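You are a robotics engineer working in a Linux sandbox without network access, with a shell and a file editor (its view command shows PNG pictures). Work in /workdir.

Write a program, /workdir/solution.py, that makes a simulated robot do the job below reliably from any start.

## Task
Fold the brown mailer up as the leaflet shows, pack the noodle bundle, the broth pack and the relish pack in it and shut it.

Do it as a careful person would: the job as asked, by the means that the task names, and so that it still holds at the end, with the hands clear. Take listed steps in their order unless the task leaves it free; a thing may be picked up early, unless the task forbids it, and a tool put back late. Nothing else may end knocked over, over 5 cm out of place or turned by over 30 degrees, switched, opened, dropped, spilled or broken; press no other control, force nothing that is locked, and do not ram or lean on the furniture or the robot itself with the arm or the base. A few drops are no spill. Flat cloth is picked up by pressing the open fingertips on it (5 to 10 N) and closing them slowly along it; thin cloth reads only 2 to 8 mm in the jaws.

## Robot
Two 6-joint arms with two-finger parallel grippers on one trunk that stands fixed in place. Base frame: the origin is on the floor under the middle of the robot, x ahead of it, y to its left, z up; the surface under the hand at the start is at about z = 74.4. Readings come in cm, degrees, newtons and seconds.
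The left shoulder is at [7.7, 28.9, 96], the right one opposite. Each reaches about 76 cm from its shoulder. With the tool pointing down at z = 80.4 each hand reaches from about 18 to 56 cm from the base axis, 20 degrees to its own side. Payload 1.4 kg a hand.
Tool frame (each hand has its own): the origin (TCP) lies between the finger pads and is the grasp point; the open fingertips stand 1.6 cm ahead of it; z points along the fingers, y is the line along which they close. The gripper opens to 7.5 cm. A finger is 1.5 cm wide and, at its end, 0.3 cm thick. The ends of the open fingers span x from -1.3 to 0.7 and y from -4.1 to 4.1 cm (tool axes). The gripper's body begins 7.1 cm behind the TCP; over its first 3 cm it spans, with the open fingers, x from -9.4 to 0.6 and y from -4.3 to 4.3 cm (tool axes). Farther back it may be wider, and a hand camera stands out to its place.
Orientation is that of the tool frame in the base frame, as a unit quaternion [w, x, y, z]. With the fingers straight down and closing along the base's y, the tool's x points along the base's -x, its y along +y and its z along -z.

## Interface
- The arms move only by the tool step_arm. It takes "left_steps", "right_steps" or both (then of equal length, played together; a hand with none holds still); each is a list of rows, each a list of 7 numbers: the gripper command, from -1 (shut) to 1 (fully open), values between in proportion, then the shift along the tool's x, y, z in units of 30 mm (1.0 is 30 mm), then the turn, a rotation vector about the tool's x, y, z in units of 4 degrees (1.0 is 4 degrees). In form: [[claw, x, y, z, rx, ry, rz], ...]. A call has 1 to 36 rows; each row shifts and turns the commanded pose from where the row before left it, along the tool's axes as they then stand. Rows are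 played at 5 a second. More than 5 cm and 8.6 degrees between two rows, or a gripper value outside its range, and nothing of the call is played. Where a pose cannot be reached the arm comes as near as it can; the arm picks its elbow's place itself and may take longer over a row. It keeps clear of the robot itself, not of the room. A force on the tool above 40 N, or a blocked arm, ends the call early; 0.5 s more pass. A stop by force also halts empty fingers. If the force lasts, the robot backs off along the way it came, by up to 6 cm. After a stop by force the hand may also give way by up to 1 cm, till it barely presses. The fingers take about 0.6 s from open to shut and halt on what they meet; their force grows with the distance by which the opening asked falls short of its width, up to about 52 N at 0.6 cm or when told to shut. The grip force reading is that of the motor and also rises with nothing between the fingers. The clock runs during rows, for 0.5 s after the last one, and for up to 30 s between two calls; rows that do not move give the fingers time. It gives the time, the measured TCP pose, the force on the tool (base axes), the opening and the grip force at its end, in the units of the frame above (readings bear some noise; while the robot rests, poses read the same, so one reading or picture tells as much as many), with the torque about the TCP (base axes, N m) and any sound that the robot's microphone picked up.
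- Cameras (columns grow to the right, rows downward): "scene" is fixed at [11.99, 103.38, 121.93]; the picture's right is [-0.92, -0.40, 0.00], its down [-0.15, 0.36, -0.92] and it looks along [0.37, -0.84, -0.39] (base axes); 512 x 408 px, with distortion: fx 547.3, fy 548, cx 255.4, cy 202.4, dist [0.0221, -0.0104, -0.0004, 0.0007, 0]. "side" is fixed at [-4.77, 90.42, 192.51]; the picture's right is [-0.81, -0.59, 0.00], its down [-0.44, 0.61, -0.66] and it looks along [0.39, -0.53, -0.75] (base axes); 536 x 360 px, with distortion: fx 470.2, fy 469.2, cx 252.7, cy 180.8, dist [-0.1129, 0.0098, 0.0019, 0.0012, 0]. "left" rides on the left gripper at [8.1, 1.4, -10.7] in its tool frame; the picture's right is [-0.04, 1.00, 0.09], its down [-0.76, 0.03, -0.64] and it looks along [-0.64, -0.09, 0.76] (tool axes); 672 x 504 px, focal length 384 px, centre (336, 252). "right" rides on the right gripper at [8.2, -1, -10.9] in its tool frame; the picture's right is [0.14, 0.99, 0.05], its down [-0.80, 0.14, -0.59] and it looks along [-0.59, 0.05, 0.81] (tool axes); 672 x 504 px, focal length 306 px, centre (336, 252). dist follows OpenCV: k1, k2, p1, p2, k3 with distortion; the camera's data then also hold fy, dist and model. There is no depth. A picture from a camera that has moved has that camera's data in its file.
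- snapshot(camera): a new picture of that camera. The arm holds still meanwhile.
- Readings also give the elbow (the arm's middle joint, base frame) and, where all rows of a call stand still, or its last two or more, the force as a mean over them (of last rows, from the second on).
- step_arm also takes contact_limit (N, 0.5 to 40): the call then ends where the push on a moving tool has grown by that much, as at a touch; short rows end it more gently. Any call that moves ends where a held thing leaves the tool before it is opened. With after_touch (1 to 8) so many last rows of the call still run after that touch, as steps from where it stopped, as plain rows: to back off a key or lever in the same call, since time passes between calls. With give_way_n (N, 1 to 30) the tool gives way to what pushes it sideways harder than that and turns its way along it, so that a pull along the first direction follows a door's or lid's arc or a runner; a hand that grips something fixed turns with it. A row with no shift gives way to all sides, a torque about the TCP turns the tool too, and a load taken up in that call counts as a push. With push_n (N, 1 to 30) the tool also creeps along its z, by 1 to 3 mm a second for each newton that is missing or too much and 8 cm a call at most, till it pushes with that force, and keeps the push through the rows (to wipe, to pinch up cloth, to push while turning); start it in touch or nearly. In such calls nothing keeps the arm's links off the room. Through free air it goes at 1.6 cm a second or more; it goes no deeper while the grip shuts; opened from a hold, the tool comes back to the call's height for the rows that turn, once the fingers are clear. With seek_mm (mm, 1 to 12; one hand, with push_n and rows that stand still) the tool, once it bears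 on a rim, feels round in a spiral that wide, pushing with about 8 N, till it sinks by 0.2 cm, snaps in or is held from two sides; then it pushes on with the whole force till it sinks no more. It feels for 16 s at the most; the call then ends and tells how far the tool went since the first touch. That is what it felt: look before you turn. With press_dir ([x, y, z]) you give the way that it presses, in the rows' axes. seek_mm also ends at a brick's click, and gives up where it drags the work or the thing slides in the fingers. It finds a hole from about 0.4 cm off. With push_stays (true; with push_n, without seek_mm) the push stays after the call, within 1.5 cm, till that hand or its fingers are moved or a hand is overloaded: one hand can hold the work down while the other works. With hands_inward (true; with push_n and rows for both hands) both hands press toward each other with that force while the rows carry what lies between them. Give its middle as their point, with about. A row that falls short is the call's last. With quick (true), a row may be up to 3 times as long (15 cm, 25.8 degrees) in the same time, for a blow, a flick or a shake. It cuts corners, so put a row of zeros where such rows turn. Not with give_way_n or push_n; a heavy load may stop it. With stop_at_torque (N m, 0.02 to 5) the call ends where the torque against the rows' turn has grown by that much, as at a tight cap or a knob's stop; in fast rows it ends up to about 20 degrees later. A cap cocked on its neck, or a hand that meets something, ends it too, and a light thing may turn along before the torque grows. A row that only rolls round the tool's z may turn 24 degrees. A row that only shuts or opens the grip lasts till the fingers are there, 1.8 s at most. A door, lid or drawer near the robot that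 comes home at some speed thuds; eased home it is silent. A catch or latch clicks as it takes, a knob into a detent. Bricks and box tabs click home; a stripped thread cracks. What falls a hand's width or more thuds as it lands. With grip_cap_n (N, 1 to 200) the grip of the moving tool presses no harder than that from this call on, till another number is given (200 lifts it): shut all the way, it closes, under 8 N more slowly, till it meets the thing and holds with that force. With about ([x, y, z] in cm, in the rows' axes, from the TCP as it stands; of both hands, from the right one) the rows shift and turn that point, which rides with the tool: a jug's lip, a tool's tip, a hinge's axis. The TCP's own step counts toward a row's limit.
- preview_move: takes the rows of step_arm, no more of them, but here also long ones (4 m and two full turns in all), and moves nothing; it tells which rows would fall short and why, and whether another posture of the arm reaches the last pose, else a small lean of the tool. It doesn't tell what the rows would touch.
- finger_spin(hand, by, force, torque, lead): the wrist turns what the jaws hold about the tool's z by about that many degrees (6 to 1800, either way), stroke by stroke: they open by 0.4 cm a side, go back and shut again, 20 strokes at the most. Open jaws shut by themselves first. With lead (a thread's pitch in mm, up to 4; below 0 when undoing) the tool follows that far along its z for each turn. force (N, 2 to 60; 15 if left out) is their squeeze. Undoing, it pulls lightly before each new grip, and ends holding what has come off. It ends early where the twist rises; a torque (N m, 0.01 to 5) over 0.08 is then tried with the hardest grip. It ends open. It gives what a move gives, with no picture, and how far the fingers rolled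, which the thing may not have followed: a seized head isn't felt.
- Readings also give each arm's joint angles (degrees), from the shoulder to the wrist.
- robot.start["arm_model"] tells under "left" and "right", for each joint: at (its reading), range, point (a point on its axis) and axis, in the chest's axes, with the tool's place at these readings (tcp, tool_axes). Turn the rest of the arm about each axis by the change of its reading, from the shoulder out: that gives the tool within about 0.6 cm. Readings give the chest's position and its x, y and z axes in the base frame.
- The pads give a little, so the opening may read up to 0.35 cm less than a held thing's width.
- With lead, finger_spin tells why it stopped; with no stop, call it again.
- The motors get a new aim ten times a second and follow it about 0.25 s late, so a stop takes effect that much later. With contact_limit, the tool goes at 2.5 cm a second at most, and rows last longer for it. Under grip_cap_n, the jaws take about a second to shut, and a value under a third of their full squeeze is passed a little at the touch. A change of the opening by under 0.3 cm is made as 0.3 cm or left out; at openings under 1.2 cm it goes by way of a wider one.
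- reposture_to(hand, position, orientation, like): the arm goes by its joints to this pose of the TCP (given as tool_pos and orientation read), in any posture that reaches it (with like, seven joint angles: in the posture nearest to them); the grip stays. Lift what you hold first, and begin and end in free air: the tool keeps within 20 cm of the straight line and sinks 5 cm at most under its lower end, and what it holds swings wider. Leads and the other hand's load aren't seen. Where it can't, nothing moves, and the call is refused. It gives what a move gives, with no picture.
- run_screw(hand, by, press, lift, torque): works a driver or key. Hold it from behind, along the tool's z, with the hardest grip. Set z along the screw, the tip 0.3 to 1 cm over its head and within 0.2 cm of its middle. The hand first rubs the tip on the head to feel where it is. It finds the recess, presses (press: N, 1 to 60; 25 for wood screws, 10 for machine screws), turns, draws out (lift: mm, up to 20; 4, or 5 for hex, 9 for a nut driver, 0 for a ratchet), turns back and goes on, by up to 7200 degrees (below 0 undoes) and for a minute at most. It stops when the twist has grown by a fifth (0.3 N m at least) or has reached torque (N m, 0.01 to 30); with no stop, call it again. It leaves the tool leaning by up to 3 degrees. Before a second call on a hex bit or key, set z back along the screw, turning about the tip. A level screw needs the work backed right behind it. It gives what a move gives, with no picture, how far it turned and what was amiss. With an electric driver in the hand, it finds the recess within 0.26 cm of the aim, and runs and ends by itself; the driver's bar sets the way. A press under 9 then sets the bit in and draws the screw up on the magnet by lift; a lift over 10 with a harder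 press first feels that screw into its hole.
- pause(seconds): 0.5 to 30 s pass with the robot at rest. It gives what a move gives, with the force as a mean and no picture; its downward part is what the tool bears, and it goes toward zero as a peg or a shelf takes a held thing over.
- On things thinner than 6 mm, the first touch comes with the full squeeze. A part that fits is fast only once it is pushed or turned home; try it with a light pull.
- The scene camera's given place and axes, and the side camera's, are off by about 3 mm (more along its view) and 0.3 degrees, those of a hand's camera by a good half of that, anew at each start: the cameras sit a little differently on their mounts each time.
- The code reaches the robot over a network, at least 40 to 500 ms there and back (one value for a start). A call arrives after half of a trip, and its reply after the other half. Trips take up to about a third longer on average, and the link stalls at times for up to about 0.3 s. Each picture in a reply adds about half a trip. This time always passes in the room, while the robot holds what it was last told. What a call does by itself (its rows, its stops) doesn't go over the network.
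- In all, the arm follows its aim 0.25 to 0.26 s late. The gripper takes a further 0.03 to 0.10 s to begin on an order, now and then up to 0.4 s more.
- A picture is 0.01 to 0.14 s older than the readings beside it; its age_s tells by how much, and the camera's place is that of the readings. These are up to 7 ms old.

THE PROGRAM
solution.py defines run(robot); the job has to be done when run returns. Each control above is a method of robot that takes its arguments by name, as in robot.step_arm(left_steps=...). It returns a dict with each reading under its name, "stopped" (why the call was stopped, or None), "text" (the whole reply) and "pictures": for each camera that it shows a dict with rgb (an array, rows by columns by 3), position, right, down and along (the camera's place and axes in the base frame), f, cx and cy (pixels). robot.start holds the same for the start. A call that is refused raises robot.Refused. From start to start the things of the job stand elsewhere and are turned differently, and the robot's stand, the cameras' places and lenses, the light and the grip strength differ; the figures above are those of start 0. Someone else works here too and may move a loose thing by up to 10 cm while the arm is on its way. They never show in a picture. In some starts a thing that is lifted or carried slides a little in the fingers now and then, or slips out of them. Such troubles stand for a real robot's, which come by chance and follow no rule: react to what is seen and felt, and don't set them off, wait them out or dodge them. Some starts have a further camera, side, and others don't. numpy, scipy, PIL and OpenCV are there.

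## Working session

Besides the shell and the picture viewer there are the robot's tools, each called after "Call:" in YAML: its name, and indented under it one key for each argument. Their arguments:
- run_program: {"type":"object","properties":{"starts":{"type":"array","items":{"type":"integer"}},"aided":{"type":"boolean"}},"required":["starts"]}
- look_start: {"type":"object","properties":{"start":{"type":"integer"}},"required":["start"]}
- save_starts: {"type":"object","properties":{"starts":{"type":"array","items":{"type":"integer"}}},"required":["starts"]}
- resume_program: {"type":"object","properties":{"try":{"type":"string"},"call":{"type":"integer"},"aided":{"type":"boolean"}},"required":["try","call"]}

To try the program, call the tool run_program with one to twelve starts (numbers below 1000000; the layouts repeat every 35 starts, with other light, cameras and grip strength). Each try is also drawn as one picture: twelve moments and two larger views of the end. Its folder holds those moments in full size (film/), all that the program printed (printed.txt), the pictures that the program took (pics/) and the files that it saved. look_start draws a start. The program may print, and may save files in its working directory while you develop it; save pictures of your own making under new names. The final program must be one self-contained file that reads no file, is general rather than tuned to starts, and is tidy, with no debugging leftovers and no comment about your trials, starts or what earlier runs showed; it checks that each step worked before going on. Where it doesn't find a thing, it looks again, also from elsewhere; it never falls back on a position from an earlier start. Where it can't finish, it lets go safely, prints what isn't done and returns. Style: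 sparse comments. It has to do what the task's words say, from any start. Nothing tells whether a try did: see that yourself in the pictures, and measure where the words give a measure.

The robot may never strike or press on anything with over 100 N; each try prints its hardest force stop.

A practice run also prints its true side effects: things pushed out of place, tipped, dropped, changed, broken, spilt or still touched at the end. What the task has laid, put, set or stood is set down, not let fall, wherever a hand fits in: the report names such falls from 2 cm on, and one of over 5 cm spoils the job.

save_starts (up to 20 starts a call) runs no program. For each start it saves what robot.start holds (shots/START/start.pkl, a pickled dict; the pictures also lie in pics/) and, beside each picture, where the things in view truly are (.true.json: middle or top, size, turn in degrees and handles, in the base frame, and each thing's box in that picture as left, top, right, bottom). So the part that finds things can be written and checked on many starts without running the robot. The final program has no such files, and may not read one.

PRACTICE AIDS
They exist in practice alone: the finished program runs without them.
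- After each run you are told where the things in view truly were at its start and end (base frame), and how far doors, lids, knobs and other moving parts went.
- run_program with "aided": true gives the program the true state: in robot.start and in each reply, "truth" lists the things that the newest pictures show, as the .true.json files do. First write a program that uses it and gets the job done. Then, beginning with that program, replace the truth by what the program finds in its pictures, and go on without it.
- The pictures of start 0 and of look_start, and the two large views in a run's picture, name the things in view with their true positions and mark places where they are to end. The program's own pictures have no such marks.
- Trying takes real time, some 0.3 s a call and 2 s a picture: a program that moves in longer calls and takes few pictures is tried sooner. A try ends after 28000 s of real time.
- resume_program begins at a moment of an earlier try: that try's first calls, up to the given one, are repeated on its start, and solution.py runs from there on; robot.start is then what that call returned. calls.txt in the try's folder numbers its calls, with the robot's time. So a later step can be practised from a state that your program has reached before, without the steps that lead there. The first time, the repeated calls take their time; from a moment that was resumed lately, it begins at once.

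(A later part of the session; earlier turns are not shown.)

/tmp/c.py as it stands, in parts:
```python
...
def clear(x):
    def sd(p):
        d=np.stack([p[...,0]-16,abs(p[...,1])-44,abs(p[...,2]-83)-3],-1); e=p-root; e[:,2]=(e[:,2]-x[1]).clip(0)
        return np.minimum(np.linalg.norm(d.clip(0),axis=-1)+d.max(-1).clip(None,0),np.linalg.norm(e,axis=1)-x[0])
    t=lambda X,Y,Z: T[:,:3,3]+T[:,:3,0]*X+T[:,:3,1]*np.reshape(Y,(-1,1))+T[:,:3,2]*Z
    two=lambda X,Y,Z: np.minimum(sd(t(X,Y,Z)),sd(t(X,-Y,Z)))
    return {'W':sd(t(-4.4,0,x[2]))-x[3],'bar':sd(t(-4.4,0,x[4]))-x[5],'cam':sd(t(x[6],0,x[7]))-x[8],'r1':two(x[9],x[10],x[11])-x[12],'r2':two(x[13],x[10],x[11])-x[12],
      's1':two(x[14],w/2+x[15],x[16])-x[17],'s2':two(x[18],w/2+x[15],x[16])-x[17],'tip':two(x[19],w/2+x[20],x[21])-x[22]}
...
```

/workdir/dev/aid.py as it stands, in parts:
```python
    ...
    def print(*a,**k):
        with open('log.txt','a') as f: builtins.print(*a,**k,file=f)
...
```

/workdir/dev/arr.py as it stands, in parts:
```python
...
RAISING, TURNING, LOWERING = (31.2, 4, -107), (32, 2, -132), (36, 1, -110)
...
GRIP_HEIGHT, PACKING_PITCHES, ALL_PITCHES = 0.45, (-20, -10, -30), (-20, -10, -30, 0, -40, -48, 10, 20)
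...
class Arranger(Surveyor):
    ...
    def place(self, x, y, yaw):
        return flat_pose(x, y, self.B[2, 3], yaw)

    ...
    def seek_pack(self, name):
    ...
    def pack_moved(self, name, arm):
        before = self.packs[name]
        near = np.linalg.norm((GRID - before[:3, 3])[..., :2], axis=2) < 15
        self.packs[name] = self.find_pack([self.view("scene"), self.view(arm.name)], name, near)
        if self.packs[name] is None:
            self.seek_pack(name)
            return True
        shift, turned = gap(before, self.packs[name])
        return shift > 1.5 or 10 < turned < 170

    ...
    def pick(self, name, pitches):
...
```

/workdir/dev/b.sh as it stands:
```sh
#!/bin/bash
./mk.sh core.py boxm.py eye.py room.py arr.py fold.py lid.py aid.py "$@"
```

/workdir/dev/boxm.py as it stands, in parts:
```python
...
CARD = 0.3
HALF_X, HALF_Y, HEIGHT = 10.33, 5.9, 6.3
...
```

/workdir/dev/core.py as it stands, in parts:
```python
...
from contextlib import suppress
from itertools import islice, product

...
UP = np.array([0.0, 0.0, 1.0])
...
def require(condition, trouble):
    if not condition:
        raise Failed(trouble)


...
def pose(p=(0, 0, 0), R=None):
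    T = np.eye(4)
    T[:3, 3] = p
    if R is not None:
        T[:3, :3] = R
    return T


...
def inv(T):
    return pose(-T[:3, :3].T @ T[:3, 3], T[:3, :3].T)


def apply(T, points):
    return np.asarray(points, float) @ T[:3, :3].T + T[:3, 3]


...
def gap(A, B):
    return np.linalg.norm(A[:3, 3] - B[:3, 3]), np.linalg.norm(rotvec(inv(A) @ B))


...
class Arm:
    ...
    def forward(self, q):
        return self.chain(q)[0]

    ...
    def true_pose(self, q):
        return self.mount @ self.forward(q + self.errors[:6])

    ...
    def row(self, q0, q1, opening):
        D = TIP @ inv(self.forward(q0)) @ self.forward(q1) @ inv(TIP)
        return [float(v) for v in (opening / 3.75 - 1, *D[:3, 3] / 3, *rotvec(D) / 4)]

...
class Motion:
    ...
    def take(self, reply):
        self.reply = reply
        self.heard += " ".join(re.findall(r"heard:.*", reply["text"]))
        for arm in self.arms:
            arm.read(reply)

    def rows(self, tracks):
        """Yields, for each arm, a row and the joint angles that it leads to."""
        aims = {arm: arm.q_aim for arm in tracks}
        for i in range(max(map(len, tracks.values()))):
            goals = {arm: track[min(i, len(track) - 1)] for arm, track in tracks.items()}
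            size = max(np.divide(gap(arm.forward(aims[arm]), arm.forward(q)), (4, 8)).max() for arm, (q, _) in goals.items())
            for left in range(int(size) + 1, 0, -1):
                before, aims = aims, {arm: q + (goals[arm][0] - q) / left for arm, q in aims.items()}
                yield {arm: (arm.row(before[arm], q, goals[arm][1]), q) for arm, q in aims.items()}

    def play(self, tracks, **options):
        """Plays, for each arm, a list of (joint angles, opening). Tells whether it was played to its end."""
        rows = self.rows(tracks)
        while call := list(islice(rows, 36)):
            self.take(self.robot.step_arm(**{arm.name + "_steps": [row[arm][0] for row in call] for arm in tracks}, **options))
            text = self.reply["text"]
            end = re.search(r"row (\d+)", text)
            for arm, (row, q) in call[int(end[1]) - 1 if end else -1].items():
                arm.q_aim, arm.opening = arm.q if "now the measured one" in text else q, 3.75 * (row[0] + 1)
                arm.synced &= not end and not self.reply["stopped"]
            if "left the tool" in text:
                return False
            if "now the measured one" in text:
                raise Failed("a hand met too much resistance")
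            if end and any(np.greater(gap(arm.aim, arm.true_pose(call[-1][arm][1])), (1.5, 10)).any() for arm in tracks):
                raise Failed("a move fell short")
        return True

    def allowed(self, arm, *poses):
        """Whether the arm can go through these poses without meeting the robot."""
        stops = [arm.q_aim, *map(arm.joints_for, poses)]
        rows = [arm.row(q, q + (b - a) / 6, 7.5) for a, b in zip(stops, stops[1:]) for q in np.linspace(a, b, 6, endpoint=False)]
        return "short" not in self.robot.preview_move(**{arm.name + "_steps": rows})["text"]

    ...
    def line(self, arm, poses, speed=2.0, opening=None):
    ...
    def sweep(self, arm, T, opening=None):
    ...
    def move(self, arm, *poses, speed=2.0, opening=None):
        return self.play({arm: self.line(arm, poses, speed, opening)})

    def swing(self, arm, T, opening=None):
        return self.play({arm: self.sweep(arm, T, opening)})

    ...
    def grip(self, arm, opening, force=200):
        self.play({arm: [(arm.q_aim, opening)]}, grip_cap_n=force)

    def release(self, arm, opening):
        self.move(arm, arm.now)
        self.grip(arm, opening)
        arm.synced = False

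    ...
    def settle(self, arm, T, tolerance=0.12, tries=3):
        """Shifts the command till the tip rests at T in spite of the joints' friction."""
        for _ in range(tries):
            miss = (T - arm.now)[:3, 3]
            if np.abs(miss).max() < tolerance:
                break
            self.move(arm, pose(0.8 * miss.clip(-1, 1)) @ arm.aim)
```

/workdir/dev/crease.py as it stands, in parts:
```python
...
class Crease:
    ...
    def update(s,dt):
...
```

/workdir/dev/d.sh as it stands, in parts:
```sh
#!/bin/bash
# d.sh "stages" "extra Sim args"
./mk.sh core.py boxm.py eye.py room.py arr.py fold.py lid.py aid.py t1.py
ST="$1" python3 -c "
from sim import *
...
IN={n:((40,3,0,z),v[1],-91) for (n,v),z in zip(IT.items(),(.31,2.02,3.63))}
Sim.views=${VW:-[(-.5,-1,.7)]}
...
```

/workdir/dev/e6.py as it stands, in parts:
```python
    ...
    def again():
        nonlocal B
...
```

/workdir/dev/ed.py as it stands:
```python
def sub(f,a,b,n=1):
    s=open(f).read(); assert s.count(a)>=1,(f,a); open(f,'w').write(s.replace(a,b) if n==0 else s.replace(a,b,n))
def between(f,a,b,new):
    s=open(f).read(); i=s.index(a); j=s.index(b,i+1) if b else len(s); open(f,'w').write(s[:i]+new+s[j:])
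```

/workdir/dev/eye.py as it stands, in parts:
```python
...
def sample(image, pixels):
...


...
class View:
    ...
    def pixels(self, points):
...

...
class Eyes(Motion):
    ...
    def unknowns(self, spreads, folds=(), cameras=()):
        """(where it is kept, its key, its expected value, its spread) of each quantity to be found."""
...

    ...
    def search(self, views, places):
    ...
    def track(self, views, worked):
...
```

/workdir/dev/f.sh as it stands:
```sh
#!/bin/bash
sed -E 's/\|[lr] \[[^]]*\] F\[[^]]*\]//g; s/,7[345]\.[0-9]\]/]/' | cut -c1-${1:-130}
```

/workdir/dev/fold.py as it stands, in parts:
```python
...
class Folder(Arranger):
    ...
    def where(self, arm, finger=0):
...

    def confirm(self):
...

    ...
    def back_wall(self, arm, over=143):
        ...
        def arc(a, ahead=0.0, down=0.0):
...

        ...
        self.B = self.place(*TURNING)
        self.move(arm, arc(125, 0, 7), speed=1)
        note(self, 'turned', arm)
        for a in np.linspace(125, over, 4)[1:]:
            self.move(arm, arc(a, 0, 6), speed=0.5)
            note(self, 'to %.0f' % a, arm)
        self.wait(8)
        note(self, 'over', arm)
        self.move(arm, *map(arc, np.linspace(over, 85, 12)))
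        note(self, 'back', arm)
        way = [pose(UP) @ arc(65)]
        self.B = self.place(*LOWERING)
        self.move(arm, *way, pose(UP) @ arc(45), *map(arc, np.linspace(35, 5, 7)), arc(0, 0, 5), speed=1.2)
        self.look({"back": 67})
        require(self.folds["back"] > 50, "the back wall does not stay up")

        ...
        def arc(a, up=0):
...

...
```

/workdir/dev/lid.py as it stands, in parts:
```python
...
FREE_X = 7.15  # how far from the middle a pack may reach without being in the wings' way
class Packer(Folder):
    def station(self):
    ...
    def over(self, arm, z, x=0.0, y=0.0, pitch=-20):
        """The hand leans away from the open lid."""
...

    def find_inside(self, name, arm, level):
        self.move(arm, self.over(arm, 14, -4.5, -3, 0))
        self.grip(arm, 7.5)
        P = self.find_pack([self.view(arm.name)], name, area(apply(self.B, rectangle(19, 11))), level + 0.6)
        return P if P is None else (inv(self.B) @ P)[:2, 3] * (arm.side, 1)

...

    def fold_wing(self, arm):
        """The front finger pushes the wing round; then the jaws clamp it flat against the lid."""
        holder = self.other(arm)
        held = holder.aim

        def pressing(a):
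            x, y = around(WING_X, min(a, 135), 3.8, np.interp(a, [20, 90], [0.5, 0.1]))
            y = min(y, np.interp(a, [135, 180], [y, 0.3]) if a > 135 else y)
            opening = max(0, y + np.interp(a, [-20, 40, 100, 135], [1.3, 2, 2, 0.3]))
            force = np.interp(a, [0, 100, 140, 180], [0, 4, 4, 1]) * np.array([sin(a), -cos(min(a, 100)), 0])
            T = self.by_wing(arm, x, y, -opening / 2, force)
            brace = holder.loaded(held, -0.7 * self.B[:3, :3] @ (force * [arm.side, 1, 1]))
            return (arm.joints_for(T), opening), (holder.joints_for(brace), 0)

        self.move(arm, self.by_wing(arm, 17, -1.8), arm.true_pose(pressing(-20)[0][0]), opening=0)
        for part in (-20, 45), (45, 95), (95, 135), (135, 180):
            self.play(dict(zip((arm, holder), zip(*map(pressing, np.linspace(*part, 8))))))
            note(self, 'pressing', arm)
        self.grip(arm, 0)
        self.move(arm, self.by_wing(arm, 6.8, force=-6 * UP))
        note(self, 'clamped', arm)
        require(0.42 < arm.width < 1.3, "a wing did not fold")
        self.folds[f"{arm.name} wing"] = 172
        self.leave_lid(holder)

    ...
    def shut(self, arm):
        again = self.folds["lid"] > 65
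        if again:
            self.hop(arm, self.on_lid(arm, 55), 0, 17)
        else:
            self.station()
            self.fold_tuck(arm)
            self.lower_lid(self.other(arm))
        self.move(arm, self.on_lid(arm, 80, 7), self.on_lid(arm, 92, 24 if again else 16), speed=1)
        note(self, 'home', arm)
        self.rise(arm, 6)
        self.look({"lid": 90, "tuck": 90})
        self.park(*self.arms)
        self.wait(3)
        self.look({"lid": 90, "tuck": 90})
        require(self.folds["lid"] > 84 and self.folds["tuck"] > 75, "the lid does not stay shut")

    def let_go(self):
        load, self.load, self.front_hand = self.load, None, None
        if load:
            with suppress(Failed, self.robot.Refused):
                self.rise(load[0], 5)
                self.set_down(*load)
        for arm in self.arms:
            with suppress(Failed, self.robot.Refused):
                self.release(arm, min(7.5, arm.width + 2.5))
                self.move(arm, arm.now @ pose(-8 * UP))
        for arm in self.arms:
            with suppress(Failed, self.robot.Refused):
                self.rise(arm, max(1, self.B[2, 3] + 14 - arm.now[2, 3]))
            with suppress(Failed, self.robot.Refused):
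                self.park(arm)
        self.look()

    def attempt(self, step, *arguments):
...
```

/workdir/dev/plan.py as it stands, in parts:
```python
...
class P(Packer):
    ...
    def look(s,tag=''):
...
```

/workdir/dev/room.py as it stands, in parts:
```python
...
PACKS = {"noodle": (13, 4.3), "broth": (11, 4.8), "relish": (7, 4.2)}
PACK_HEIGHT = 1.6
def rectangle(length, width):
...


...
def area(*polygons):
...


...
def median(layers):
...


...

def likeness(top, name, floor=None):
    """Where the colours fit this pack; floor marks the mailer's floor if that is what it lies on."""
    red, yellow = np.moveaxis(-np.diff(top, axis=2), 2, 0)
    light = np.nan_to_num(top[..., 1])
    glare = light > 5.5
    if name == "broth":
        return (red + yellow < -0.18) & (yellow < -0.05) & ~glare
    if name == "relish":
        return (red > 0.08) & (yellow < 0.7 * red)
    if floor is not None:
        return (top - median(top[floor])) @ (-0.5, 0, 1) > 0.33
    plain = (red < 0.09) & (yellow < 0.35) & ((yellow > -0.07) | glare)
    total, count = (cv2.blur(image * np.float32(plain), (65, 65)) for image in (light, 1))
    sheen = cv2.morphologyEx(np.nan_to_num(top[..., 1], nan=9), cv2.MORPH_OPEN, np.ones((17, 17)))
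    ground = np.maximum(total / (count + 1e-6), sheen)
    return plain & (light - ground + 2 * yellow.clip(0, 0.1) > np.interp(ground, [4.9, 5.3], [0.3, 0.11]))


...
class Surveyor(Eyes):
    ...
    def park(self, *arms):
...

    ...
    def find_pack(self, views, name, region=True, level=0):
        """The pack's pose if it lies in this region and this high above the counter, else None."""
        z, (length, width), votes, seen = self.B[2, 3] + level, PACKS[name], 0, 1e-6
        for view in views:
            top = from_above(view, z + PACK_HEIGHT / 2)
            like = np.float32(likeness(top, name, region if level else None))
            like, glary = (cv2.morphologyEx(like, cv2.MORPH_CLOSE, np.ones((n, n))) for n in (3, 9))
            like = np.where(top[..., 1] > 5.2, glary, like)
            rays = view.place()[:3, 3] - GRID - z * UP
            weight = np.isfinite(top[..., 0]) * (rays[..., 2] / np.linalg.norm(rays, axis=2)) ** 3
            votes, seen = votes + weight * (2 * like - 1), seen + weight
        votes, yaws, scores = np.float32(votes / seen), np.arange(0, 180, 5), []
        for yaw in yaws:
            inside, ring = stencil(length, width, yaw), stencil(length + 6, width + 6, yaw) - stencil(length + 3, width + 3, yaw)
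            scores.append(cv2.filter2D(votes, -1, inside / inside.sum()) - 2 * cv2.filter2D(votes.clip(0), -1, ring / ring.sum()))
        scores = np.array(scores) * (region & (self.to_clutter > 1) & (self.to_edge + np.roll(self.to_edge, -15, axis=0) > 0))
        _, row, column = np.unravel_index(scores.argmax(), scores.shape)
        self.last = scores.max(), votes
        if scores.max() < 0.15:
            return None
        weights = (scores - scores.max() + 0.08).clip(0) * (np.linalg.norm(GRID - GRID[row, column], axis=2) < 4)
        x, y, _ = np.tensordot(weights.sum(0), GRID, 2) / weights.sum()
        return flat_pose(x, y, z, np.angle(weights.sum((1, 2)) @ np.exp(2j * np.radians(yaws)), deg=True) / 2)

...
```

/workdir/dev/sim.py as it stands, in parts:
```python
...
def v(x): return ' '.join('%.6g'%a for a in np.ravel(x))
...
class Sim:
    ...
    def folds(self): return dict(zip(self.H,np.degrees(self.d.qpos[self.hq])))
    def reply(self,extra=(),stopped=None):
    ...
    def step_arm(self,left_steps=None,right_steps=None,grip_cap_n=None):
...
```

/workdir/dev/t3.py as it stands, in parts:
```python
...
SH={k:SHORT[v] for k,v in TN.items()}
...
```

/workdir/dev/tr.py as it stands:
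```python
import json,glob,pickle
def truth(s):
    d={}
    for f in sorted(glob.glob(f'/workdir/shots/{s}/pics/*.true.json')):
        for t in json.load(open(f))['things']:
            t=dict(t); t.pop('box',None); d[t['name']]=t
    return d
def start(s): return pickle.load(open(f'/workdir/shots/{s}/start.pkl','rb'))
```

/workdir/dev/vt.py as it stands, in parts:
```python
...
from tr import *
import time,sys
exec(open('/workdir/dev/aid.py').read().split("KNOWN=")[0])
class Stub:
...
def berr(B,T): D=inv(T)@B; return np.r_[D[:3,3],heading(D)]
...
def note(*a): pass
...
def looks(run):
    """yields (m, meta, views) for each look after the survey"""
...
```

View /tmp/a.png

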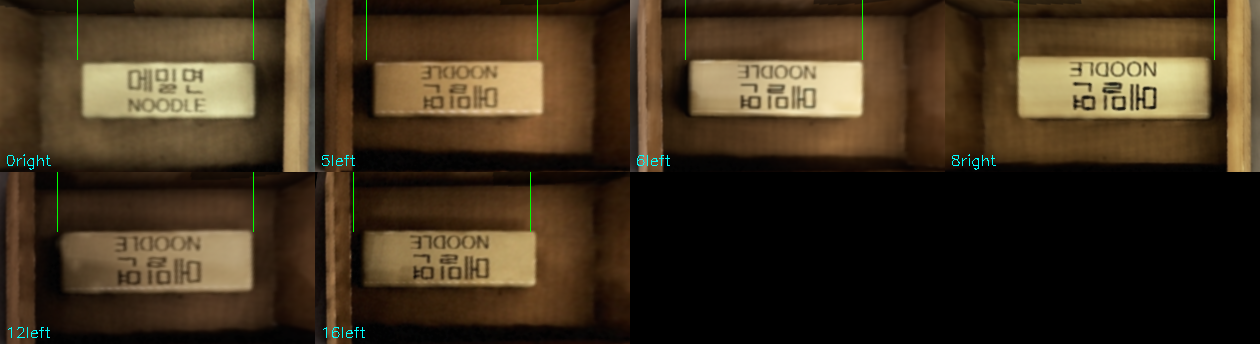

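```bash
cd /workdir/dev; cat > ie4.py <<'E'
from vt import *
def ends(m,v):
    xs=np.arange(-9.5,9.5,.1)
    g=np.dstack(np.meshgrid(xs,np.arange(-1.5,1.5,.1),[1.8]))
    p=np.median(np.log(sample(v.rgb,v.pixels(apply(inv(v.place())@m.B,g))).sum(2)),axis=0); d=np.gradient(p)
    L=xs[None]-xs[:,None]; S=(d[:,None]-d[None])*(abs(L-13)<1.6); i,j=np.unravel_index(S.argmax(),S.shape); return (xs[i]+xs[j])/2
for run in sys.argv[1:]:
  tr=[l for l in open(f'/workdir/runs/{run}/log.txt') if l.startswith('*in')]
  for m,M,V in looks(run):
    if M['tag']=='inside' and M['pack']=='noodle':
        m.B=M['B']; m.folds.update(M['folds']); v=V(); x=float(re.search(r'n\[\s*(\S+)',tr.pop(0))[1]); o=[]
        for fit in 0,1:
            if fit: m.fit(v,m.unknowns((.5,.5,0,0),{'lid':5,'tuck':5,'left wing':5,'right wing':5}),(.8,.5,.3))
            P=m.find_pack(v,'noodle',area(apply(m.B,rectangle(17,11))),.9); o+=[(inv(m.B)@P)[0,3]-x,ends(m,v[0])-x]
        print(run,v[0].camera.name,x,np.array(o).round(1))
E
./py ie4.py 061_start{0,5,6,8,12,16} 060_start{9,19}; grep -h '^home' ../runs/0{57,60,61}*/log.txt | sed 's/box.*|/ /' | cut -c1-80
```

```text
061_start0 right 0.6 [-1.   0.1 -1.   0.1]
061_start5 left -1.4 [0.8 0.3 0.6 0.1]
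061_start6 left -0.9 [ 0.9  0.   0.8 -0. ]
061_start8 right 1.0 [-1.5 -0.2 -1.4 -0.1]
061_start12 left -0.1 [0.5 0.  0.5 0. ]
061_start16 left -2.1 [2.1 0.4 1.8 0.1]
060_start9 left -0.2 [ 0.7 -9.3  0.4 -9.3]
060_start9 left -1.3 [ 0.6 -8.2  0.4 -8.2]
060_start19 left -0.5 [ 0.2 -9.   0.4 -9. ]
home t1188  r [ 6. -0.7 6.6] F[ 2 -1 20]
home t1040  r [ 6.1 -0.9 6.3] F[ 3 -1 19]
home t812  r [ 6. -0.3 6.7] F[ 3 -2 19]
home t1059  r [5.9 0.1 6.5] F[ 3 -1 20]
home t903  r [ 5.6 -1. 7.4] F[ 2 -1 22]
home t1146  r [ 5.9 -1.3 6.5] F[ 2 -2 21]
home t945  r [ 6. -0.1 6.4] F[ 4 -2 19]
home t1176  r [ 5.5 -0.7 7.3] F[ 3 -1 22]
home t1092  r [ 6.2 -1.3 6.6] F[ 3 -2 21]
home t940  r [ 5.7 -0.8 6.6] F[ 3 -1 20]
home t917  r [ 5.8 -0.6 7.4] F[ 4 -2 24]/workdir/dev/ie4.py:5: RuntimeWarning: divide by zero encountered in log
  p=np.median(np.log(sample(v.rgb,v.pixels(apply(inv(v.place())@m.B,g))).sum(2)),axis=0); d=np.gradient(p)
numpy/lib/_function_base_impl.py:1305: RuntimeWarning: invalid value encountered in subtract
  out[tuple(slice1)] = (f[tuple(slice4)] - f[tuple(slice2)]) / (2. * ax_dx)
numpy/lib/_function_base_impl.py:1327: RuntimeWarning: invalid value encountered in scalar subtract
  out[tuple(slice1)] = (f[tuple(slice2)] - f[tuple(slice3)]) / dx_0
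/workdir/dev/ie4.py:6: RuntimeWarning: invalid value encountered in subtract
  L=xs[None]-xs[:,None]; S=(d[:,None]-d[None])*(abs(L-13)<1.6); i,j=np.unravel_index(S.argmax(),S.shape); return (xs[i]+xs[j])/2
/workdir/dev/ie4.py:6: RuntimeWarning: invalid value encountered in multiply
  L=xs[None]-xs[:,None]; S=(d[:,None]-d[None])*(abs(L-13)<1.6); i,j=np.unravel_index(S.argmax(),S.shape); return (xs[i]+xs[j])/2
```

```bash
cd /workdir/dev; cat > /tmp/e.py <<'E'
from ed import *
between('core.py','    def rows(self, tracks):','    def allowed(self','''    def rows(self, tracks):
        """Yields, for each arm, a row with the joint angles and the opening that it leads to."""
        aims = {arm: arm.q_aim for arm in tracks}
        for i in range(max(map(len, tracks.values()))):
            goals = {arm: track[min(i, len(track) - 1)] for arm, track in tracks.items()}
            size = max(np.divide(gap(arm.forward(aims[arm]), arm.forward(q)), (4, 8)).max() for arm, (q, _) in goals.items())
            for left in range(int(size) + 1, 0, -1):
                before, aims = aims, {arm: q + (goals[arm][0] - q) / left for arm, q in aims.items()}
                yield {arm: (arm.row(before[arm], q, goals[arm][1]), q, goals[arm][1]) for arm, q in aims.items()}

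    def play(self, tracks, jolts=2, **options):
        """Plays, for each arm, a list of (joint angles, opening). After a jolt it takes up the way again, gently."""
        rows = list(self.rows(tracks))
        while call := rows[:36]:
            self.take(self.robot.step_arm(**{arm.name + "_steps": [row[arm][0] for row in call] for arm in tracks}, **options))
            text = self.reply["text"]
            end = re.search(r"row (\\d+)", text)
            last = int(end[1]) if end else len(call)
            for arm in tracks:
                _, arm.q_aim, arm.opening = call[last - 1][arm]
                arm.synced &= not end and not self.reply["stopped"]
            if "now the measured one" in text:
                rest = {}
                for arm in self.arms:
                    rest[arm] = [(q, arm.opening) for q in np.linspace(arm.q, arm.q_aim, 7)]
                    rest[arm] += [row[arm][1:] for row in rows[last:] if arm in row]
                    arm.q_aim, arm.synced = arm.q, False
                require(jolts, "a hand met too much resistance")
                return self.play(rest, jolts - 1)
            require(all(np.less(gap(arm.aim, arm.true_pose(call[-1][arm][1])), (1.5, 10)).all() for arm in tracks), "a move fell short")
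            del rows[:36]

''')
sub('core.py','from itertools import islice, product','from itertools import product')
sub('vt.py','import time,sys','import time,sys\nfrom itertools import islice')
sub('core.py','        return self.play({arm: self.line(arm, poses, speed, opening)})','        self.play({arm: self.line(arm, poses, speed, opening)})')
sub('core.py','        return self.play({arm: self.sweep(arm, T, opening)})','        self.play({arm: self.sweep(arm, T, opening)})')
between('fold.py','''        self.move(arm, *map(arc, np.linspace(over, 85, 12)))''','        self.look({"back": 67})','''        self.move(arm, *map(arc, np.linspace(over, 45, 20)))
        note(self, 'back', arm)
        self.B = self.place(*LOWERING)
        self.move(arm, arc(15), arc(0, 0, 5), speed=1)
''')
sub('arr.py','''            self.seek_pack(name)
            return True
''','''            self.seek_pack(name)
''')
E
PYTHONPATH=. python3 /tmp/e.py; grep -h -A2 "left the tool" ../runs/06*/log.txt | cut -c1-230 | head -24; cat pe.py
```

```text
  !! 959 stopped in row 8 (right hand): the held thing left the tool; the commanded pose is now the measured one
pressing t959 box[41.0,1.0,73.7]-91/0 Rw172 |r [ 6.4 5.6 11.5] F[0 0 1]
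clamped t966 box[41.0,1.0,73.7]-91/0 |r [ 6.6 5.7 11.2] F[1 0 6] w0.62/19
--
  !! 285 stopped in row 10 (right hand): the held thing left the tool; the commanded pose is now the measured one
*grab_front e(-0.2,-0.1,-0) t286 box[38.7,-3.4,73.8]-117/0 F57
  !! 289 stopped in row 1 (right hand): the held thing left the tool; the commanded pose is now the measured one
*take_front e(-0.1,-0.1,-0) t294 box[39.3,-3.4,73.8]-118/0 F88
front taken t294 box[39.3,-3.4,73.8]-118/0 |r [ 6.5 -5.7 0.7] F[0 0 8] w0.22/37
--
  !! 248 stopped in row 14 (right hand): the held thing left the tool; the commanded pose is now the measured one
*grab_front e(-0.2,0.0,-0) t249 box[40.2,-3.5,74.1]-116/1 F74
*take_front e(-0.0,-0.0,0) t260 box[40.7,-3.6,74.0]-117/0 F88
--
  !! 516 heard: click, click stopped in row 3 (left hand): the held thing left the tool; the commanded pose is now the measured one
down t516 box[38.3,0.0,74.0]-101/0 F88 Lt81 Li100 |l [-10. -2.8 0.6] F[0 0 0] w0.87/45
*lock_side e(-0.0,0.1,1) t516 box[38.3,0.0,74.0]-101/0
--
  !! 615 stopped in row 2 (left hand): the held thing left the tool; the commanded pose is now the measured one
*noodle False [29.8 46.2] 35 [29.9, 46.0] 36.0 0 0.93
picked t626 box[41.2,0.8,74.0]-92/0 |l [-45. -13. 0.4] F[0 1 2] w4.83/6
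  !! 627 stopped in row 2 (left hand): the held thing left the tool; the commanded pose is now the measured one
*moved e(0.1,0.0,0) t632 box[41.2,0.8,74.0]-92/0
Trouble: the noodle pack slipped out
from vt import *
for run in sys.argv[1:]:
  s=run
  for m,M,V in looks(run):
    if M['pack'] and M['T']:
        m.B=M['B']; c=apply(m.off,M['T']['centre']); near=np.linalg.norm((GRID-c)[...,:2],axis=2)<15
        P=m.find_pack(V(),M['pack'],near); e=berr(P,flat_pose(*c,M['T']['yaw'])) if P is not None else np.full(4,99); s+=f" {M['pack'][0]}({e[0]:.1f},{e[1]:.1f},{(e[3]+90)%180-90:.0f}){m.last[0]:.2f}"
  print(s)
```

```bash
cd /workdir/dev; cat > /tmp/e.py <<'E'
from ed import *
sub('core.py','jolts=2','jolts=3')
between('room.py','def likeness(top','    red, yellow','def likeness(top, name):\n    """Where the colours fit this pack."""\n')
between('room.py','    if floor is not None:','    plain = ','')
sub('room.py','likeness(top, name, region if level else None)','likeness(top, name)')
between('lid.py','FREE_X','\n\n\nclass','FREE_X = 7.35  # how far from the middle a pack may reach without being in the wings\' way')
between('lid.py','    def find_inside(','    def fold_wing','''    def noodle_ends(self, view):
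        """Where the floor's middle line turns bright, and dark again."""
        xs, length = np.arange(-9.3, 9.3, 0.1), PACKS["noodle"][0]
        strip = np.dstack(np.meshgrid(xs, np.arange(-1.5, 1.5, 0.1), CARD + PACK_HEIGHT))
        pixels = view.pixels(apply(inv(view.place()) @ self.B, strip)).clip(0, np.subtract(view.clear.shape[::-1], 1))
        rise = np.gradient(np.median(np.log(sample(view.rgb, pixels).sum(2)), axis=0))
        merit = np.outer(rise.clip(0), (-rise).clip(0)) * (abs(xs - xs[:, None] - length) < 0.12 * length)
        self.last = merit.max() ** 0.5, 0
        return xs[list(np.unravel_index(merit.argmax(), merit.shape))] if merit.max() > 0.04 ** 2 else None

    def find_inside(self, name, arm, level):
        """How far the pack's two ends are from the mailer's middle, or None."""
        self.move(arm, self.over(arm, 14, -4.5, -3, 0))
        self.grip(arm, 7.5)
        view = self.view(arm.name)
        self.fit([view], self.unknowns((0.5, 0.5, 0, 0), dict.fromkeys(("lid", "tuck", "left wing", "right wing"), 5)), (0.8, 0.5, 0.3))
        if name == "noodle":
            return self.noodle_ends(view)
        P = self.find_pack([view], name, area(apply(self.B, rectangle(19, 11))), level + 0.6)
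        return P if P is None else (inv(self.B) @ P)[0, 3] + np.array([-0.5, 0.5]) * PACKS[name][0]

    def lay(self, arm, z, pitch):
        self.move(arm, self.over(arm, z + 1.2, pitch=pitch))
        self.settle(arm, self.over(arm, z + 1.2, pitch=pitch), 0.15, 2)
        self.move(arm, pose(-1.5 * UP) @ arm.aim, speed=0.7)
        note(self, 'down', arm)
        self.load, held = None, arm.width > 3
        self.release(arm, arm.width + 0.8)
        self.move(arm, self.over(arm, z + 1, pitch=pitch), self.over(arm, 8))
        return held

    def pack(self, name):
        self.station()
        arm, pitch = self.pick(name, PACKING_PITCHES)
        level = CARD + list(PACKS).index(name) * PACK_HEIGHT
        z = level + GRIP_HEIGHT
        self.swing(arm, self.over(arm, 5, -24, -3, pitch))
        self.confirm()
        self.move(arm, self.over(arm, 9.5, -20, -3, pitch))
        require(arm.width > 3, f"the {name} pack slipped out")
        self.move(arm, self.over(arm, 9.5, -3, -3, pitch), self.over(arm, 8, pitch=pitch))
        laid = self.lay(arm, z, pitch)
        for _ in range(4):
            ends = self.find_inside(name, arm, level)
            note(self, 'inside %s %.2f' % (ends, self.last[0]))
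            require(laid or ends is not None, f"the {name} pack is not in the mailer")
            if ends is None or abs(ends).max() < FREE_X:
                break
            x = arm.side * ends.mean().clip(-3, 3)
            self.move(arm, self.over(arm, 8, x), self.over(arm, z, x), opening=PACKS[name][1] + 1.8)
            self.settle(arm, self.over(arm, z, x), 0.15, 2)
            self.grip(arm, 0, 6)
            note(self, 'again', arm)
            self.move(arm, self.over(arm, z + 1.2, x))
            self.lay(arm, z, -20)
        self.move(arm, self.over(arm, 11, -3, -4), self.over(arm, 11, -20, -5))

''')
sub('lid.py','''        note(self, 'home', arm)
''','''        note(self, 'home', arm)
        require(self.where(arm)[2] < HEIGHT + 0.75, "the lid does not go home")
''')
sub('lid.py','''                self.park(arm)
        self.look()
''','''                self.park(arm)
        self.look(self.folds)
''')
E
PYTHONPATH=. python3 /tmp/e.py; cat le.py; sed -n '/^def looks/,$p' vt.py
```

```text
from vt import *
for run in sys.argv[1:]:
    print(run); own=None
    for m,M,V in looks(run):
        if M['pack'] or M['T'] is None: continue
        own=own or dict(M['folds']); m.B=M['B']; own.update({k:M['folds'][k] for k in M['loose']}); m.folds=own; t=time.time(); v=V(); m.track(v,dict.fromkeys(M['loose'],15))
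        print(' ',M['tag'],berr(m.B,M['T'])[[0,1,3]].round(1),*[f'{SH[k]}{m.folds[k]:.0f}/{a:.0f}' for k,a in M['F'].items() if abs(m.folds[k]-a)>3.5],'%.1fs'%(time.time()-t))
def looks(run):
    """yields (m, meta, views) for each look after the survey"""
    from itertools import groupby
    run=glob.glob(f'/workdir/runs/{run}')[0].split('/')[-1]
    m=Packer(Stub(start(0))); t,K,C=next(states(f'/workdir/runs/{run}/kept.pkl')); m.__dict__.update(K)
    for n,c in m.cameras.items(): c.errors[:],c.card,c.counter=C[n]
    for n,g in groupby(records(run),lambda r:r[3].get('n')):
        if n: g=list(g); yield m,g[0][3],lambda: [mkview(m,r) for r in g]
_s=open('/workdir/dev/t3.py').read(); exec(_s[_s.index("TN={"):_s.index("Folder.tw=")])
```

```bash
cd /workdir/dev; cat > le2.py <<'E'
from vt import *
for run in sys.argv[1:]:
    print(run); n=0
    for m,M,V in looks(run):
        if M['pack'] or M['T'] is None: continue
        n+=1
        if n%4 and M['tag']!='let_go': continue
        m.B=M['B']; m.folds=dict(M['folds']); t=time.time(); v=V(); m.track(v,dict.fromkeys(m.folds,15))
        bad=[f'{SH[k]}{m.folds[k]:.0f}/{a:.0f}' for k,a in M['F'].items() if abs(m.folds[k]-a)>8]; e=berr(m.B,M['T'])[[0,1,3]].round(1)
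        if bad or abs(e[:2]).max()>.4 or M['tag']=='let_go': print(' ',M['tag'],e,*bad,'%.1fs'%(time.time()-t))
E
./py le2.py 061_start14 061_start12 | cut -c1-150
```

```text
061_start14
  slide_blank [ 0.2 -0.1 -0.1] Rt-12/0 Ri11/0 1.0s
  let_go [ 0.1  0.  -0.1] 1.2s
  moved [-0.1 -2.8  0.1] F78/48 B57/66 RFe8/0 RBe-25/0 1.2s
  let_go [ 0.1  0.  -0.1] 0.9s
  let_go [ 0.2 -0.  -0.1] 0.9s
  let_go [ 0.2 -0.  -0.1] 1.2s
061_start12
  grab_front [-0.3 -0.2 -0.4] F68/53 RFe-12/0 0.9s
  raise_side [-0.1 -0.  -0.3] LBe79/90 Lt94/81 1.0s
  moved [ 0.   0.1 -0.1] LBe78/90 Lt71/81 0.8s
  let_go [-0.2  0.   0.1] LFe77/90 LBe77/90 1.0s
  station [-0.1  0.1 -0.2] LBe80/90 Rt68/80 3.1s
  leave_lid [-0.   0.1 -0. ] LBe77/90 Rt69/80 0.9s
  shut [-0.   0.1 -0. ] Lt70/81 1.0s
```

```bash
cd /workdir/dev; cat > ie4.py <<'E'
from vt import *
for run in sys.argv[1:]:
  tr=[l for l in open(f'/workdir/runs/{run}/log.txt') if l.startswith('*in')]
  for m,M,V in looks(run):
    if M['tag']=='inside' and M['pack']=='noodle':
        m.B=M['B']; m.folds.update(M['folds']); v=V(); m.move=m.grip=lambda *a:0
        print(run,re.search(r'n\[\s*(\S+)',tr.pop(0))[1],m.find_inside('noodle',v[0].camera.arm,.3),'%.2f'%m.last[0])
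E
./py ie4.py 061_start{0,5,8,12,16} 060_start9; WD=200 ./d.sh "back_wall(R)" "box=(40,-3,74.4,-120),folds=dict(front=88)" 2>&1 | ./f.sh | tail -4 | cut -c1-200; ./b.sh t3.py; python3 -m py_compile ../solution.py
```

```text
061_start0 0.6 [-5.3  6.8] 0.35
061_start5 -1.4 [-7.3  4.6] 0.38
061_start8 1. [-5.8  7.7] 0.51
061_start12 -0.1 [-6.8  6.6] 0.52
061_start16 -2.1 [-8.1  4. ] 0.44
060_start9 -0.2 [-7.1  6.4] 0.49
060_start9 -1.3 [-8.2  5.2] 0.39
to 143 t37 box[40.7,-4.9,78.7]-131/146 B139 LBe-4 lid7  w0.27/0 R:front
over t41 box[40.5,-4.9,78.8]-130/146 LBe-3 RBe-1  w0.27/0 R:front
back t45 box[33.6,1.4,79.3]-133/53 F25 B73 LBe0 Ro1 Rt4 Ri3 lid-1  w0.27/0 R:front
back_wall t48 box[36.4,1.4]-110/0 F88 B78 Ro0 Rt-0 Ri-0 R:front
```

```bash
cd /workdir/dev; sed -i 's/merit.max() > 0.04 \*\* 2/merit.max() > 0.02/' lid.py; ./b.sh t3.py; python3 -m py_compile ../solution.py; cat cfg.txt
```

```text
-
do(1)
```

Call:
run_program:
  starts: [17,20,21,25,27,29,30,31,33,34]
  aided: true

```text
start 17: the program ran to its end; ended at 1044 s after 701 calls; force stops 0; side effects: none; picture: runs/062_start17/film.png
truly, at the start (base frame, cm): brown mailer middle [41.2, 7.8, 73.3], turned -63.0 degrees; noodle bundle middle [32.3, -17.4, 74.0], turned 69.0 degrees; brown mailer inside top [41.6, 8.0, 73.5], turned -63.0 degrees; broth pack middle [37.6, 52.8, 74.0], turned -48.0 degrees; relish pack middle [66.3, -14.9, 74.0], turned 32.0 degrees; brown mailer left inner wall middle [31.8, 25.9, 73.3], turned to 0.0 degrees (shut 90.0, open 0.0); brown mailer left wall top middle [33.4, 22.9, 73.3], turned to 0.0 degrees (shut 90.0, open 0.0); brown mailer left outer wall middle [35.0, 19.8, 73.3], turned to -0.0 degrees (shut 90.0, open 0.0);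 brown mailer left back ear middle [43.3, 23.1, 73.3], turned to 0.0 degrees (shut 90.0, open 0.0); brown mailer front wall middle [33.2, 3.6, 73.3], turned to 0.0 degrees (shut 90.0, open 0.0); brown mailer right front ear middle [39.1, -7.5, 73.3], turned to -0.0 degrees (shut 90.0, open 0.0); brown mailer left front ear middle [27.5, 14.9, 73.3], turned to -0.0 degrees (shut 90.0, open 0.0); brown mailer left lid wing middle [51.9, 26.3, 73.3], turned to 0.0 degrees (shut 90.0, open 0.0); brown mailer back wall middle [49.3, 12.0, 73.3], turned to -0.0 degrees (shut 90.0, open 0.0); brown mailer right outer wall middle [47.4, -4.2, 73.3], turned to -0.0 degrees (shut 90.0, open 0.0); brown mailer right wall top middle [49.0, -7.3, 73.3], turned to 0.0 degrees (shut 90.0, open 0.0)
truly, at the end (base frame, cm): brown mailer middle [41.3, 0.9, 73.3], turned -94.0 degrees; noodle bundle middle [41.5, 0.6, 74.3], turned 88.0 degrees; brown mailer inside top [41.6, 0.9, 73.5], turned -94.0 degrees; broth pack middle [41.3, 1.6, 75.9], turned -94.0 degrees; relish pack middle [41.2, 0.3, 77.5], turned 87.0 degrees; brown mailer left wall top middle [42.0, 10.9, 79.7], turned to 80.6 degrees (shut 90.0, open 0.0); brown mailer left front ear middle [38.7, 11.1, 76.4], turned to 89.5 degrees (shut 90.0, open 0.0); brown mailer right wall top middle [40.5, -9.1, 79.7], turned to 80.8 degrees (shut 90.0, open 0.0); brown mailer left outer wall middle [42.1, 11.2, 76.5], turned to 89.6 degrees (shut 90.0, open 0.0); brown mailer left inner wall middle [42.0, 10.5, 76.6], turned to 98.6 degrees (shut 90.0, open 0.0); brown mailer left lid wing middle [42.0, 9.5, 77.1], turned to 103.3 degrees (shut 90.0, open 0.0); brown mailer right front ear middle [37.2, -8.8, 76.4], turned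 to 89.5 degrees (shut 90.0, open 0.0); brown mailer right outer wall middle [40.4, -9.4, 76.5], turned to 89.6 degrees (shut 90.0, open 0.0); brown mailer right inner wall middle [40.5, -8.7, 76.6], turned to 98.4 degrees (shut 90.0, open 0.0); brown mailer left back ear middle [45.2, 10.6, 76.3], turned to 89.5 degrees (shut 90.0, open 0.0); brown mailer right lid wing middle [40.6, -7.8, 77.1], turned to 102.8 degrees (shut 90.0, open 0.0)
truly, parts that move: brown mailer left inner wall turns from 90 (shut) to 0 (open) degrees: 0 at the start, 0 to 111.3 on the way, 98.6 at the end; brown mailer left wall top turns from 90 (shut) to 0 (open) degrees: 0 at the start, 0 to 99.1 on the way, 80.6 at the end; brown mailer left outer wall turns from 90 (shut) to 0 (open) degrees: -0 at the start, -1.3 to 90.4 on the way, 89.6 at the end; brown mailer left back ear turns from 90 (shut) to 0 (open) degrees: 0 at the start, 0 to 149.5 on the way, 89.5 at the end; brown mailer front wall turns from 90 (shut) to 0 (open) degrees: 0 at the start, -21.5 to 145.5 on the way, 89.2 at the end; brown mailer right front ear turns from 90 (shut) to 0 (open) degrees: -0 at the start, -25.3 to 150.7 on the way, 89.5 at the end; brown mailer left front ear turns from 90 (shut) to 0 (open) degrees: -0 at the start, -25.3 to 155.8 on the way, 89.5 at the end; brown mailer left lid wing turns from 90 (shut) to 0 (open) degrees: 0 at the start, 0 to 172 on the way, 103.3 at the end

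start 20: the program ran to its end; ended at 1082 s after 791 calls; force stops 1, the hardest at 40 N; side effects: none; picture: runs/062_start20/film.png
truly, at the start (base frame, cm): brown mailer middle [47.5, 5.3, 74.1], turned 100.0 degrees; noodle bundle middle [32.2, 34.9, 74.7], turned 134.0 degrees; brown mailer inside top [47.1, 5.2, 74.3], turned 100.0 degrees; broth pack middle [45.7, -35.7, 74.8], turned -132.0 degrees; relish pack middle [39.4, -26.0, 74.7], turned -180.0 degrees; brown mailer left lid wing middle [31.8, -9.3, 74.1], turned to 0.0 degrees (shut 90.0, open 0.0); brown mailer left back ear middle [41.0, -8.8, 74.1], turned to 0.0 degrees (shut 90.0, open 0.0); brown mailer right lid wing middle [27.7, 13.4, 74.1], turned to 0.0 degrees (shut 90.0, open 0.0); brown mailer left inner wall middle [51.1, -14.8, 74.1], turned to 0.0 degrees (shut 90.0, open 0.0); brown mailer left wall top middle [50.5, -11.5, 74.1], turned to 0.0 degrees (shut 90.0, open 0.0); brown mailer lid middle [29.8, 2.0, 74.1], turned to -0.0 degrees (shut 90.0, open 0.0); brown mailer tuck flap middle [21.4, 0.5, 74.1], turned to -0.0 degrees (shut 90.0, open 0.0); brown mailer left outer wall middle [49.9, -8.0, 74.1], turned to -0.0 degrees (shut 90.0, open 0.0); brown mailer right back ear middle [36.4, 16.1, 74.1], turned to 0.0 degrees (shut 90.0, open 0.0); brown mailer back wall middle [38.5, 3.6, 74.1], turned to -0.0 degrees (shut 90.0, open 0.0); brown mailer right outer wall middle [45.0, 18.5, 74.1], turned to -0.0 degrees (shut 90.0, open 0.0)
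truly, at the end (base frame, cm): brown mailer middle [41.6, 1.0, 74.1], turned -93.0 degrees; noodle bundle middle [41.2, 1.1, 75.0], turned 86.0 degrees; brown mailer inside top [42.0, 0.9, 74.3], turned -93.0 degrees; broth pack middle [41.3, 0.6, 76.6], turned -94.0 degrees; relish pack middle [41.0, 0.3, 78.2], turned -94.0 degrees; brown mailer left wall top middle [42.1, 11.0, 80.5], turned to 80.9 degrees (shut 90.0, open 0.0); brown mailer left front ear middle [38.8, 11.1, 77.2], turned to 89.5 degrees (shut 90.0, open 0.0); brown mailer right wall top middle [41.1, -9.0, 80.5], turned to 81.9 degrees (shut 90.0, open 0.0); brown mailer left outer wall middle [42.2, 11.3, 77.3], turned to 89.6 degrees (shut 90.0, open 0.0); brown mailer left inner wall middle [42.1, 10.6, 77.4], turned to 98.4 degrees (shut 90.0, open 0.0); brown mailer left lid wing middle [42.1, 9.6, 77.9], turned to 103.3 degrees (shut 90.0, open 0.0); brown mailer right front ear middle [37.8, -8.9, 77.2], turned to 89.5 degrees (shut 90.0, open 0.0); brown mailer right outer wall middle [41.0, -9.4, 77.3], turned to 89.6 degrees (shut 90.0, open 0.0); brown mailer right inner wall middle [41.1, -8.7, 77.4], turned to 97.4 degrees (shut 90.0, open 0.0); brown mailer left back ear middle [45.3, 10.8, 77.1], turned to 89.5 degrees (shut 90.0, open 0.0); brown mailer right lid wing middle [41.2, -7.7, 77.9], turned to 102.6 degrees (shut 90.0, open 0.0)
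truly, parts that move: brown mailer left lid wing turns from 90 (shut) to 0 (open) degrees: 0 at the start, 0 to 172 on the way, 103.3 at the end; brown mailer left back ear turns from 90 (shut) to 0 (open) degrees: 0 at the start, -0.4 to 150.6 on the way, 89.5 at the end; brown mailer right lid wing turns from 90 (shut) to 0 (open) degrees: 0 at the start, 0 to 172 on the way, 102.6 at the end; brown mailer left inner wall turns from 90 (shut) to 0 (open) degrees: 0 at the start, 0 to 103.9 on the way, 98.4 at the end; brown mailer left wall top turns from 90 (shut) to 0 (open) degrees: 0 at the start, 0 to 99.1 on the way, 80.9 at the end; brown mailer lid turns from 90 (shut) to 0 (open) degrees: -0 at the start, -6.2 to 91.1 on the way, 91.1 at the end; brown mailer tuck flap turns from 90 (shut) to 0 (open) degrees: -0 at the start, -0 to 115.2 on the way, 88.5 at the end; brown mailer left outer wall turns from 90 (shut) to 0 (open) degrees: -0 at the start, -0.7 to 90.5 on the way, 89.6 at the end

start 21: the program ran to its end; ended at 882 s after 702 calls; force stops 0; side effects: none; picture: runs/062_start21/film.png
truly, at the start (base frame, cm): brown mailer middle [51.2, -3.0, 75.1], turned 19.0 degrees; noodle bundle middle [51.1, 34.9, 75.7], turned 46.0 degrees; brown mailer inside top [51.0, -2.6, 75.2], turned 19.0 degrees; broth pack middle [39.7, -28.6, 75.7], turned 99.0 degrees; relish pack middle [50.3, -20.2, 75.8], turned 119.0 degrees; brown mailer left lid wing middle [34.5, 10.4, 75.1], turned to 0.0 degrees (shut 90.0, open 0.0); brown mailer left back ear middle [36.4, 1.5, 75.1], turned to 0.0 degrees (shut 90.0, open 0.0); brown mailer left inner wall middle [31.8, -9.5, 75.1], turned to 0.0 degrees (shut 90.0, open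 0.0); brown mailer left wall top middle [35.1, -8.4, 75.1], turned to 0.0 degrees (shut 90.0, open 0.0); brown mailer left outer wall middle [38.4, -7.3, 75.1], turned to -0.0 degrees (shut 90.0, open 0.0); brown mailer lid middle [45.5, 14.0, 75.1], turned to -0.0 degrees (shut 90.0, open 0.0); brown mailer back wall middle [48.3, 5.6, 75.1], turned to -0.0 degrees (shut 90.0, open 0.0); brown mailer tuck flap middle [42.8, 22.1, 75.1], turned to -0.0 degrees (shut 90.0, open 0.0); brown mailer left front ear middle [42.0, -15.5, 75.1], turned to -0.0 degrees (shut 90.0, open 0.0); brown mailer right lid wing middle [56.4, 17.8, 75.1], turned to 0.0 degrees (shut 90.0, open 0.0); brown mailer front wall middle [54.0, -11.5, 75.1], turned to 0.0 degrees (shut 90.0, open 0.0)
truly, at the end (base frame, cm): brown mailer middle [40.9, 1.3, 75.1], turned -95.0 degrees; noodle bundle middle [40.7, 1.1, 76.0], turned -94.0 degrees; brown mailer inside top [41.3, 1.3, 75.2], turned -95.0 degrees; broth pack middle [40.6, 1.1, 77.6], turned -94.0 degrees; relish pack middle [40.2, 1.0, 79.2], turned -94.0 degrees; brown mailer left wall top middle [41.8, 11.3, 81.5], turned to 80.6 degrees (shut 90.0, open 0.0); brown mailer left front ear middle [38.5, 11.6, 78.2], turned to 89.5 degrees (shut 90.0, open 0.0); brown mailer left outer wall middle [41.8, 11.6, 78.3], turned to 89.6 degrees (shut 90.0, open 0.0); brown mailer right wall top middle [40.0, -8.7, 81.5], turned to 81.2 degrees (shut 90.0, open 0.0); brown mailer left inner wall middle [41.7, 10.9, 78.4], turned to 98.7 degrees (shut 90.0, open 0.0); brown mailer left lid wing middle [41.7, 10.0, 78.9], turned to 103.2 degrees (shut 90.0, open 0.0); brown mailer right front ear middle [36.7, -8.3, 78.2], turned to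 89.5 degrees (shut 90.0, open 0.0); brown mailer right outer wall middle [39.9, -9.0, 78.3], turned to 89.6 degrees (shut 90.0, open 0.0); brown mailer left back ear middle [45.0, 11.0, 78.1], turned to 89.5 degrees (shut 90.0, open 0.0); brown mailer right inner wall middle [40.0, -8.3, 78.4], turned to 98.1 degrees (shut 90.0, open 0.0); brown mailer right lid wing middle [40.1, -7.3, 78.9], turned to 102.4 degrees (shut 90.0, open 0.0)
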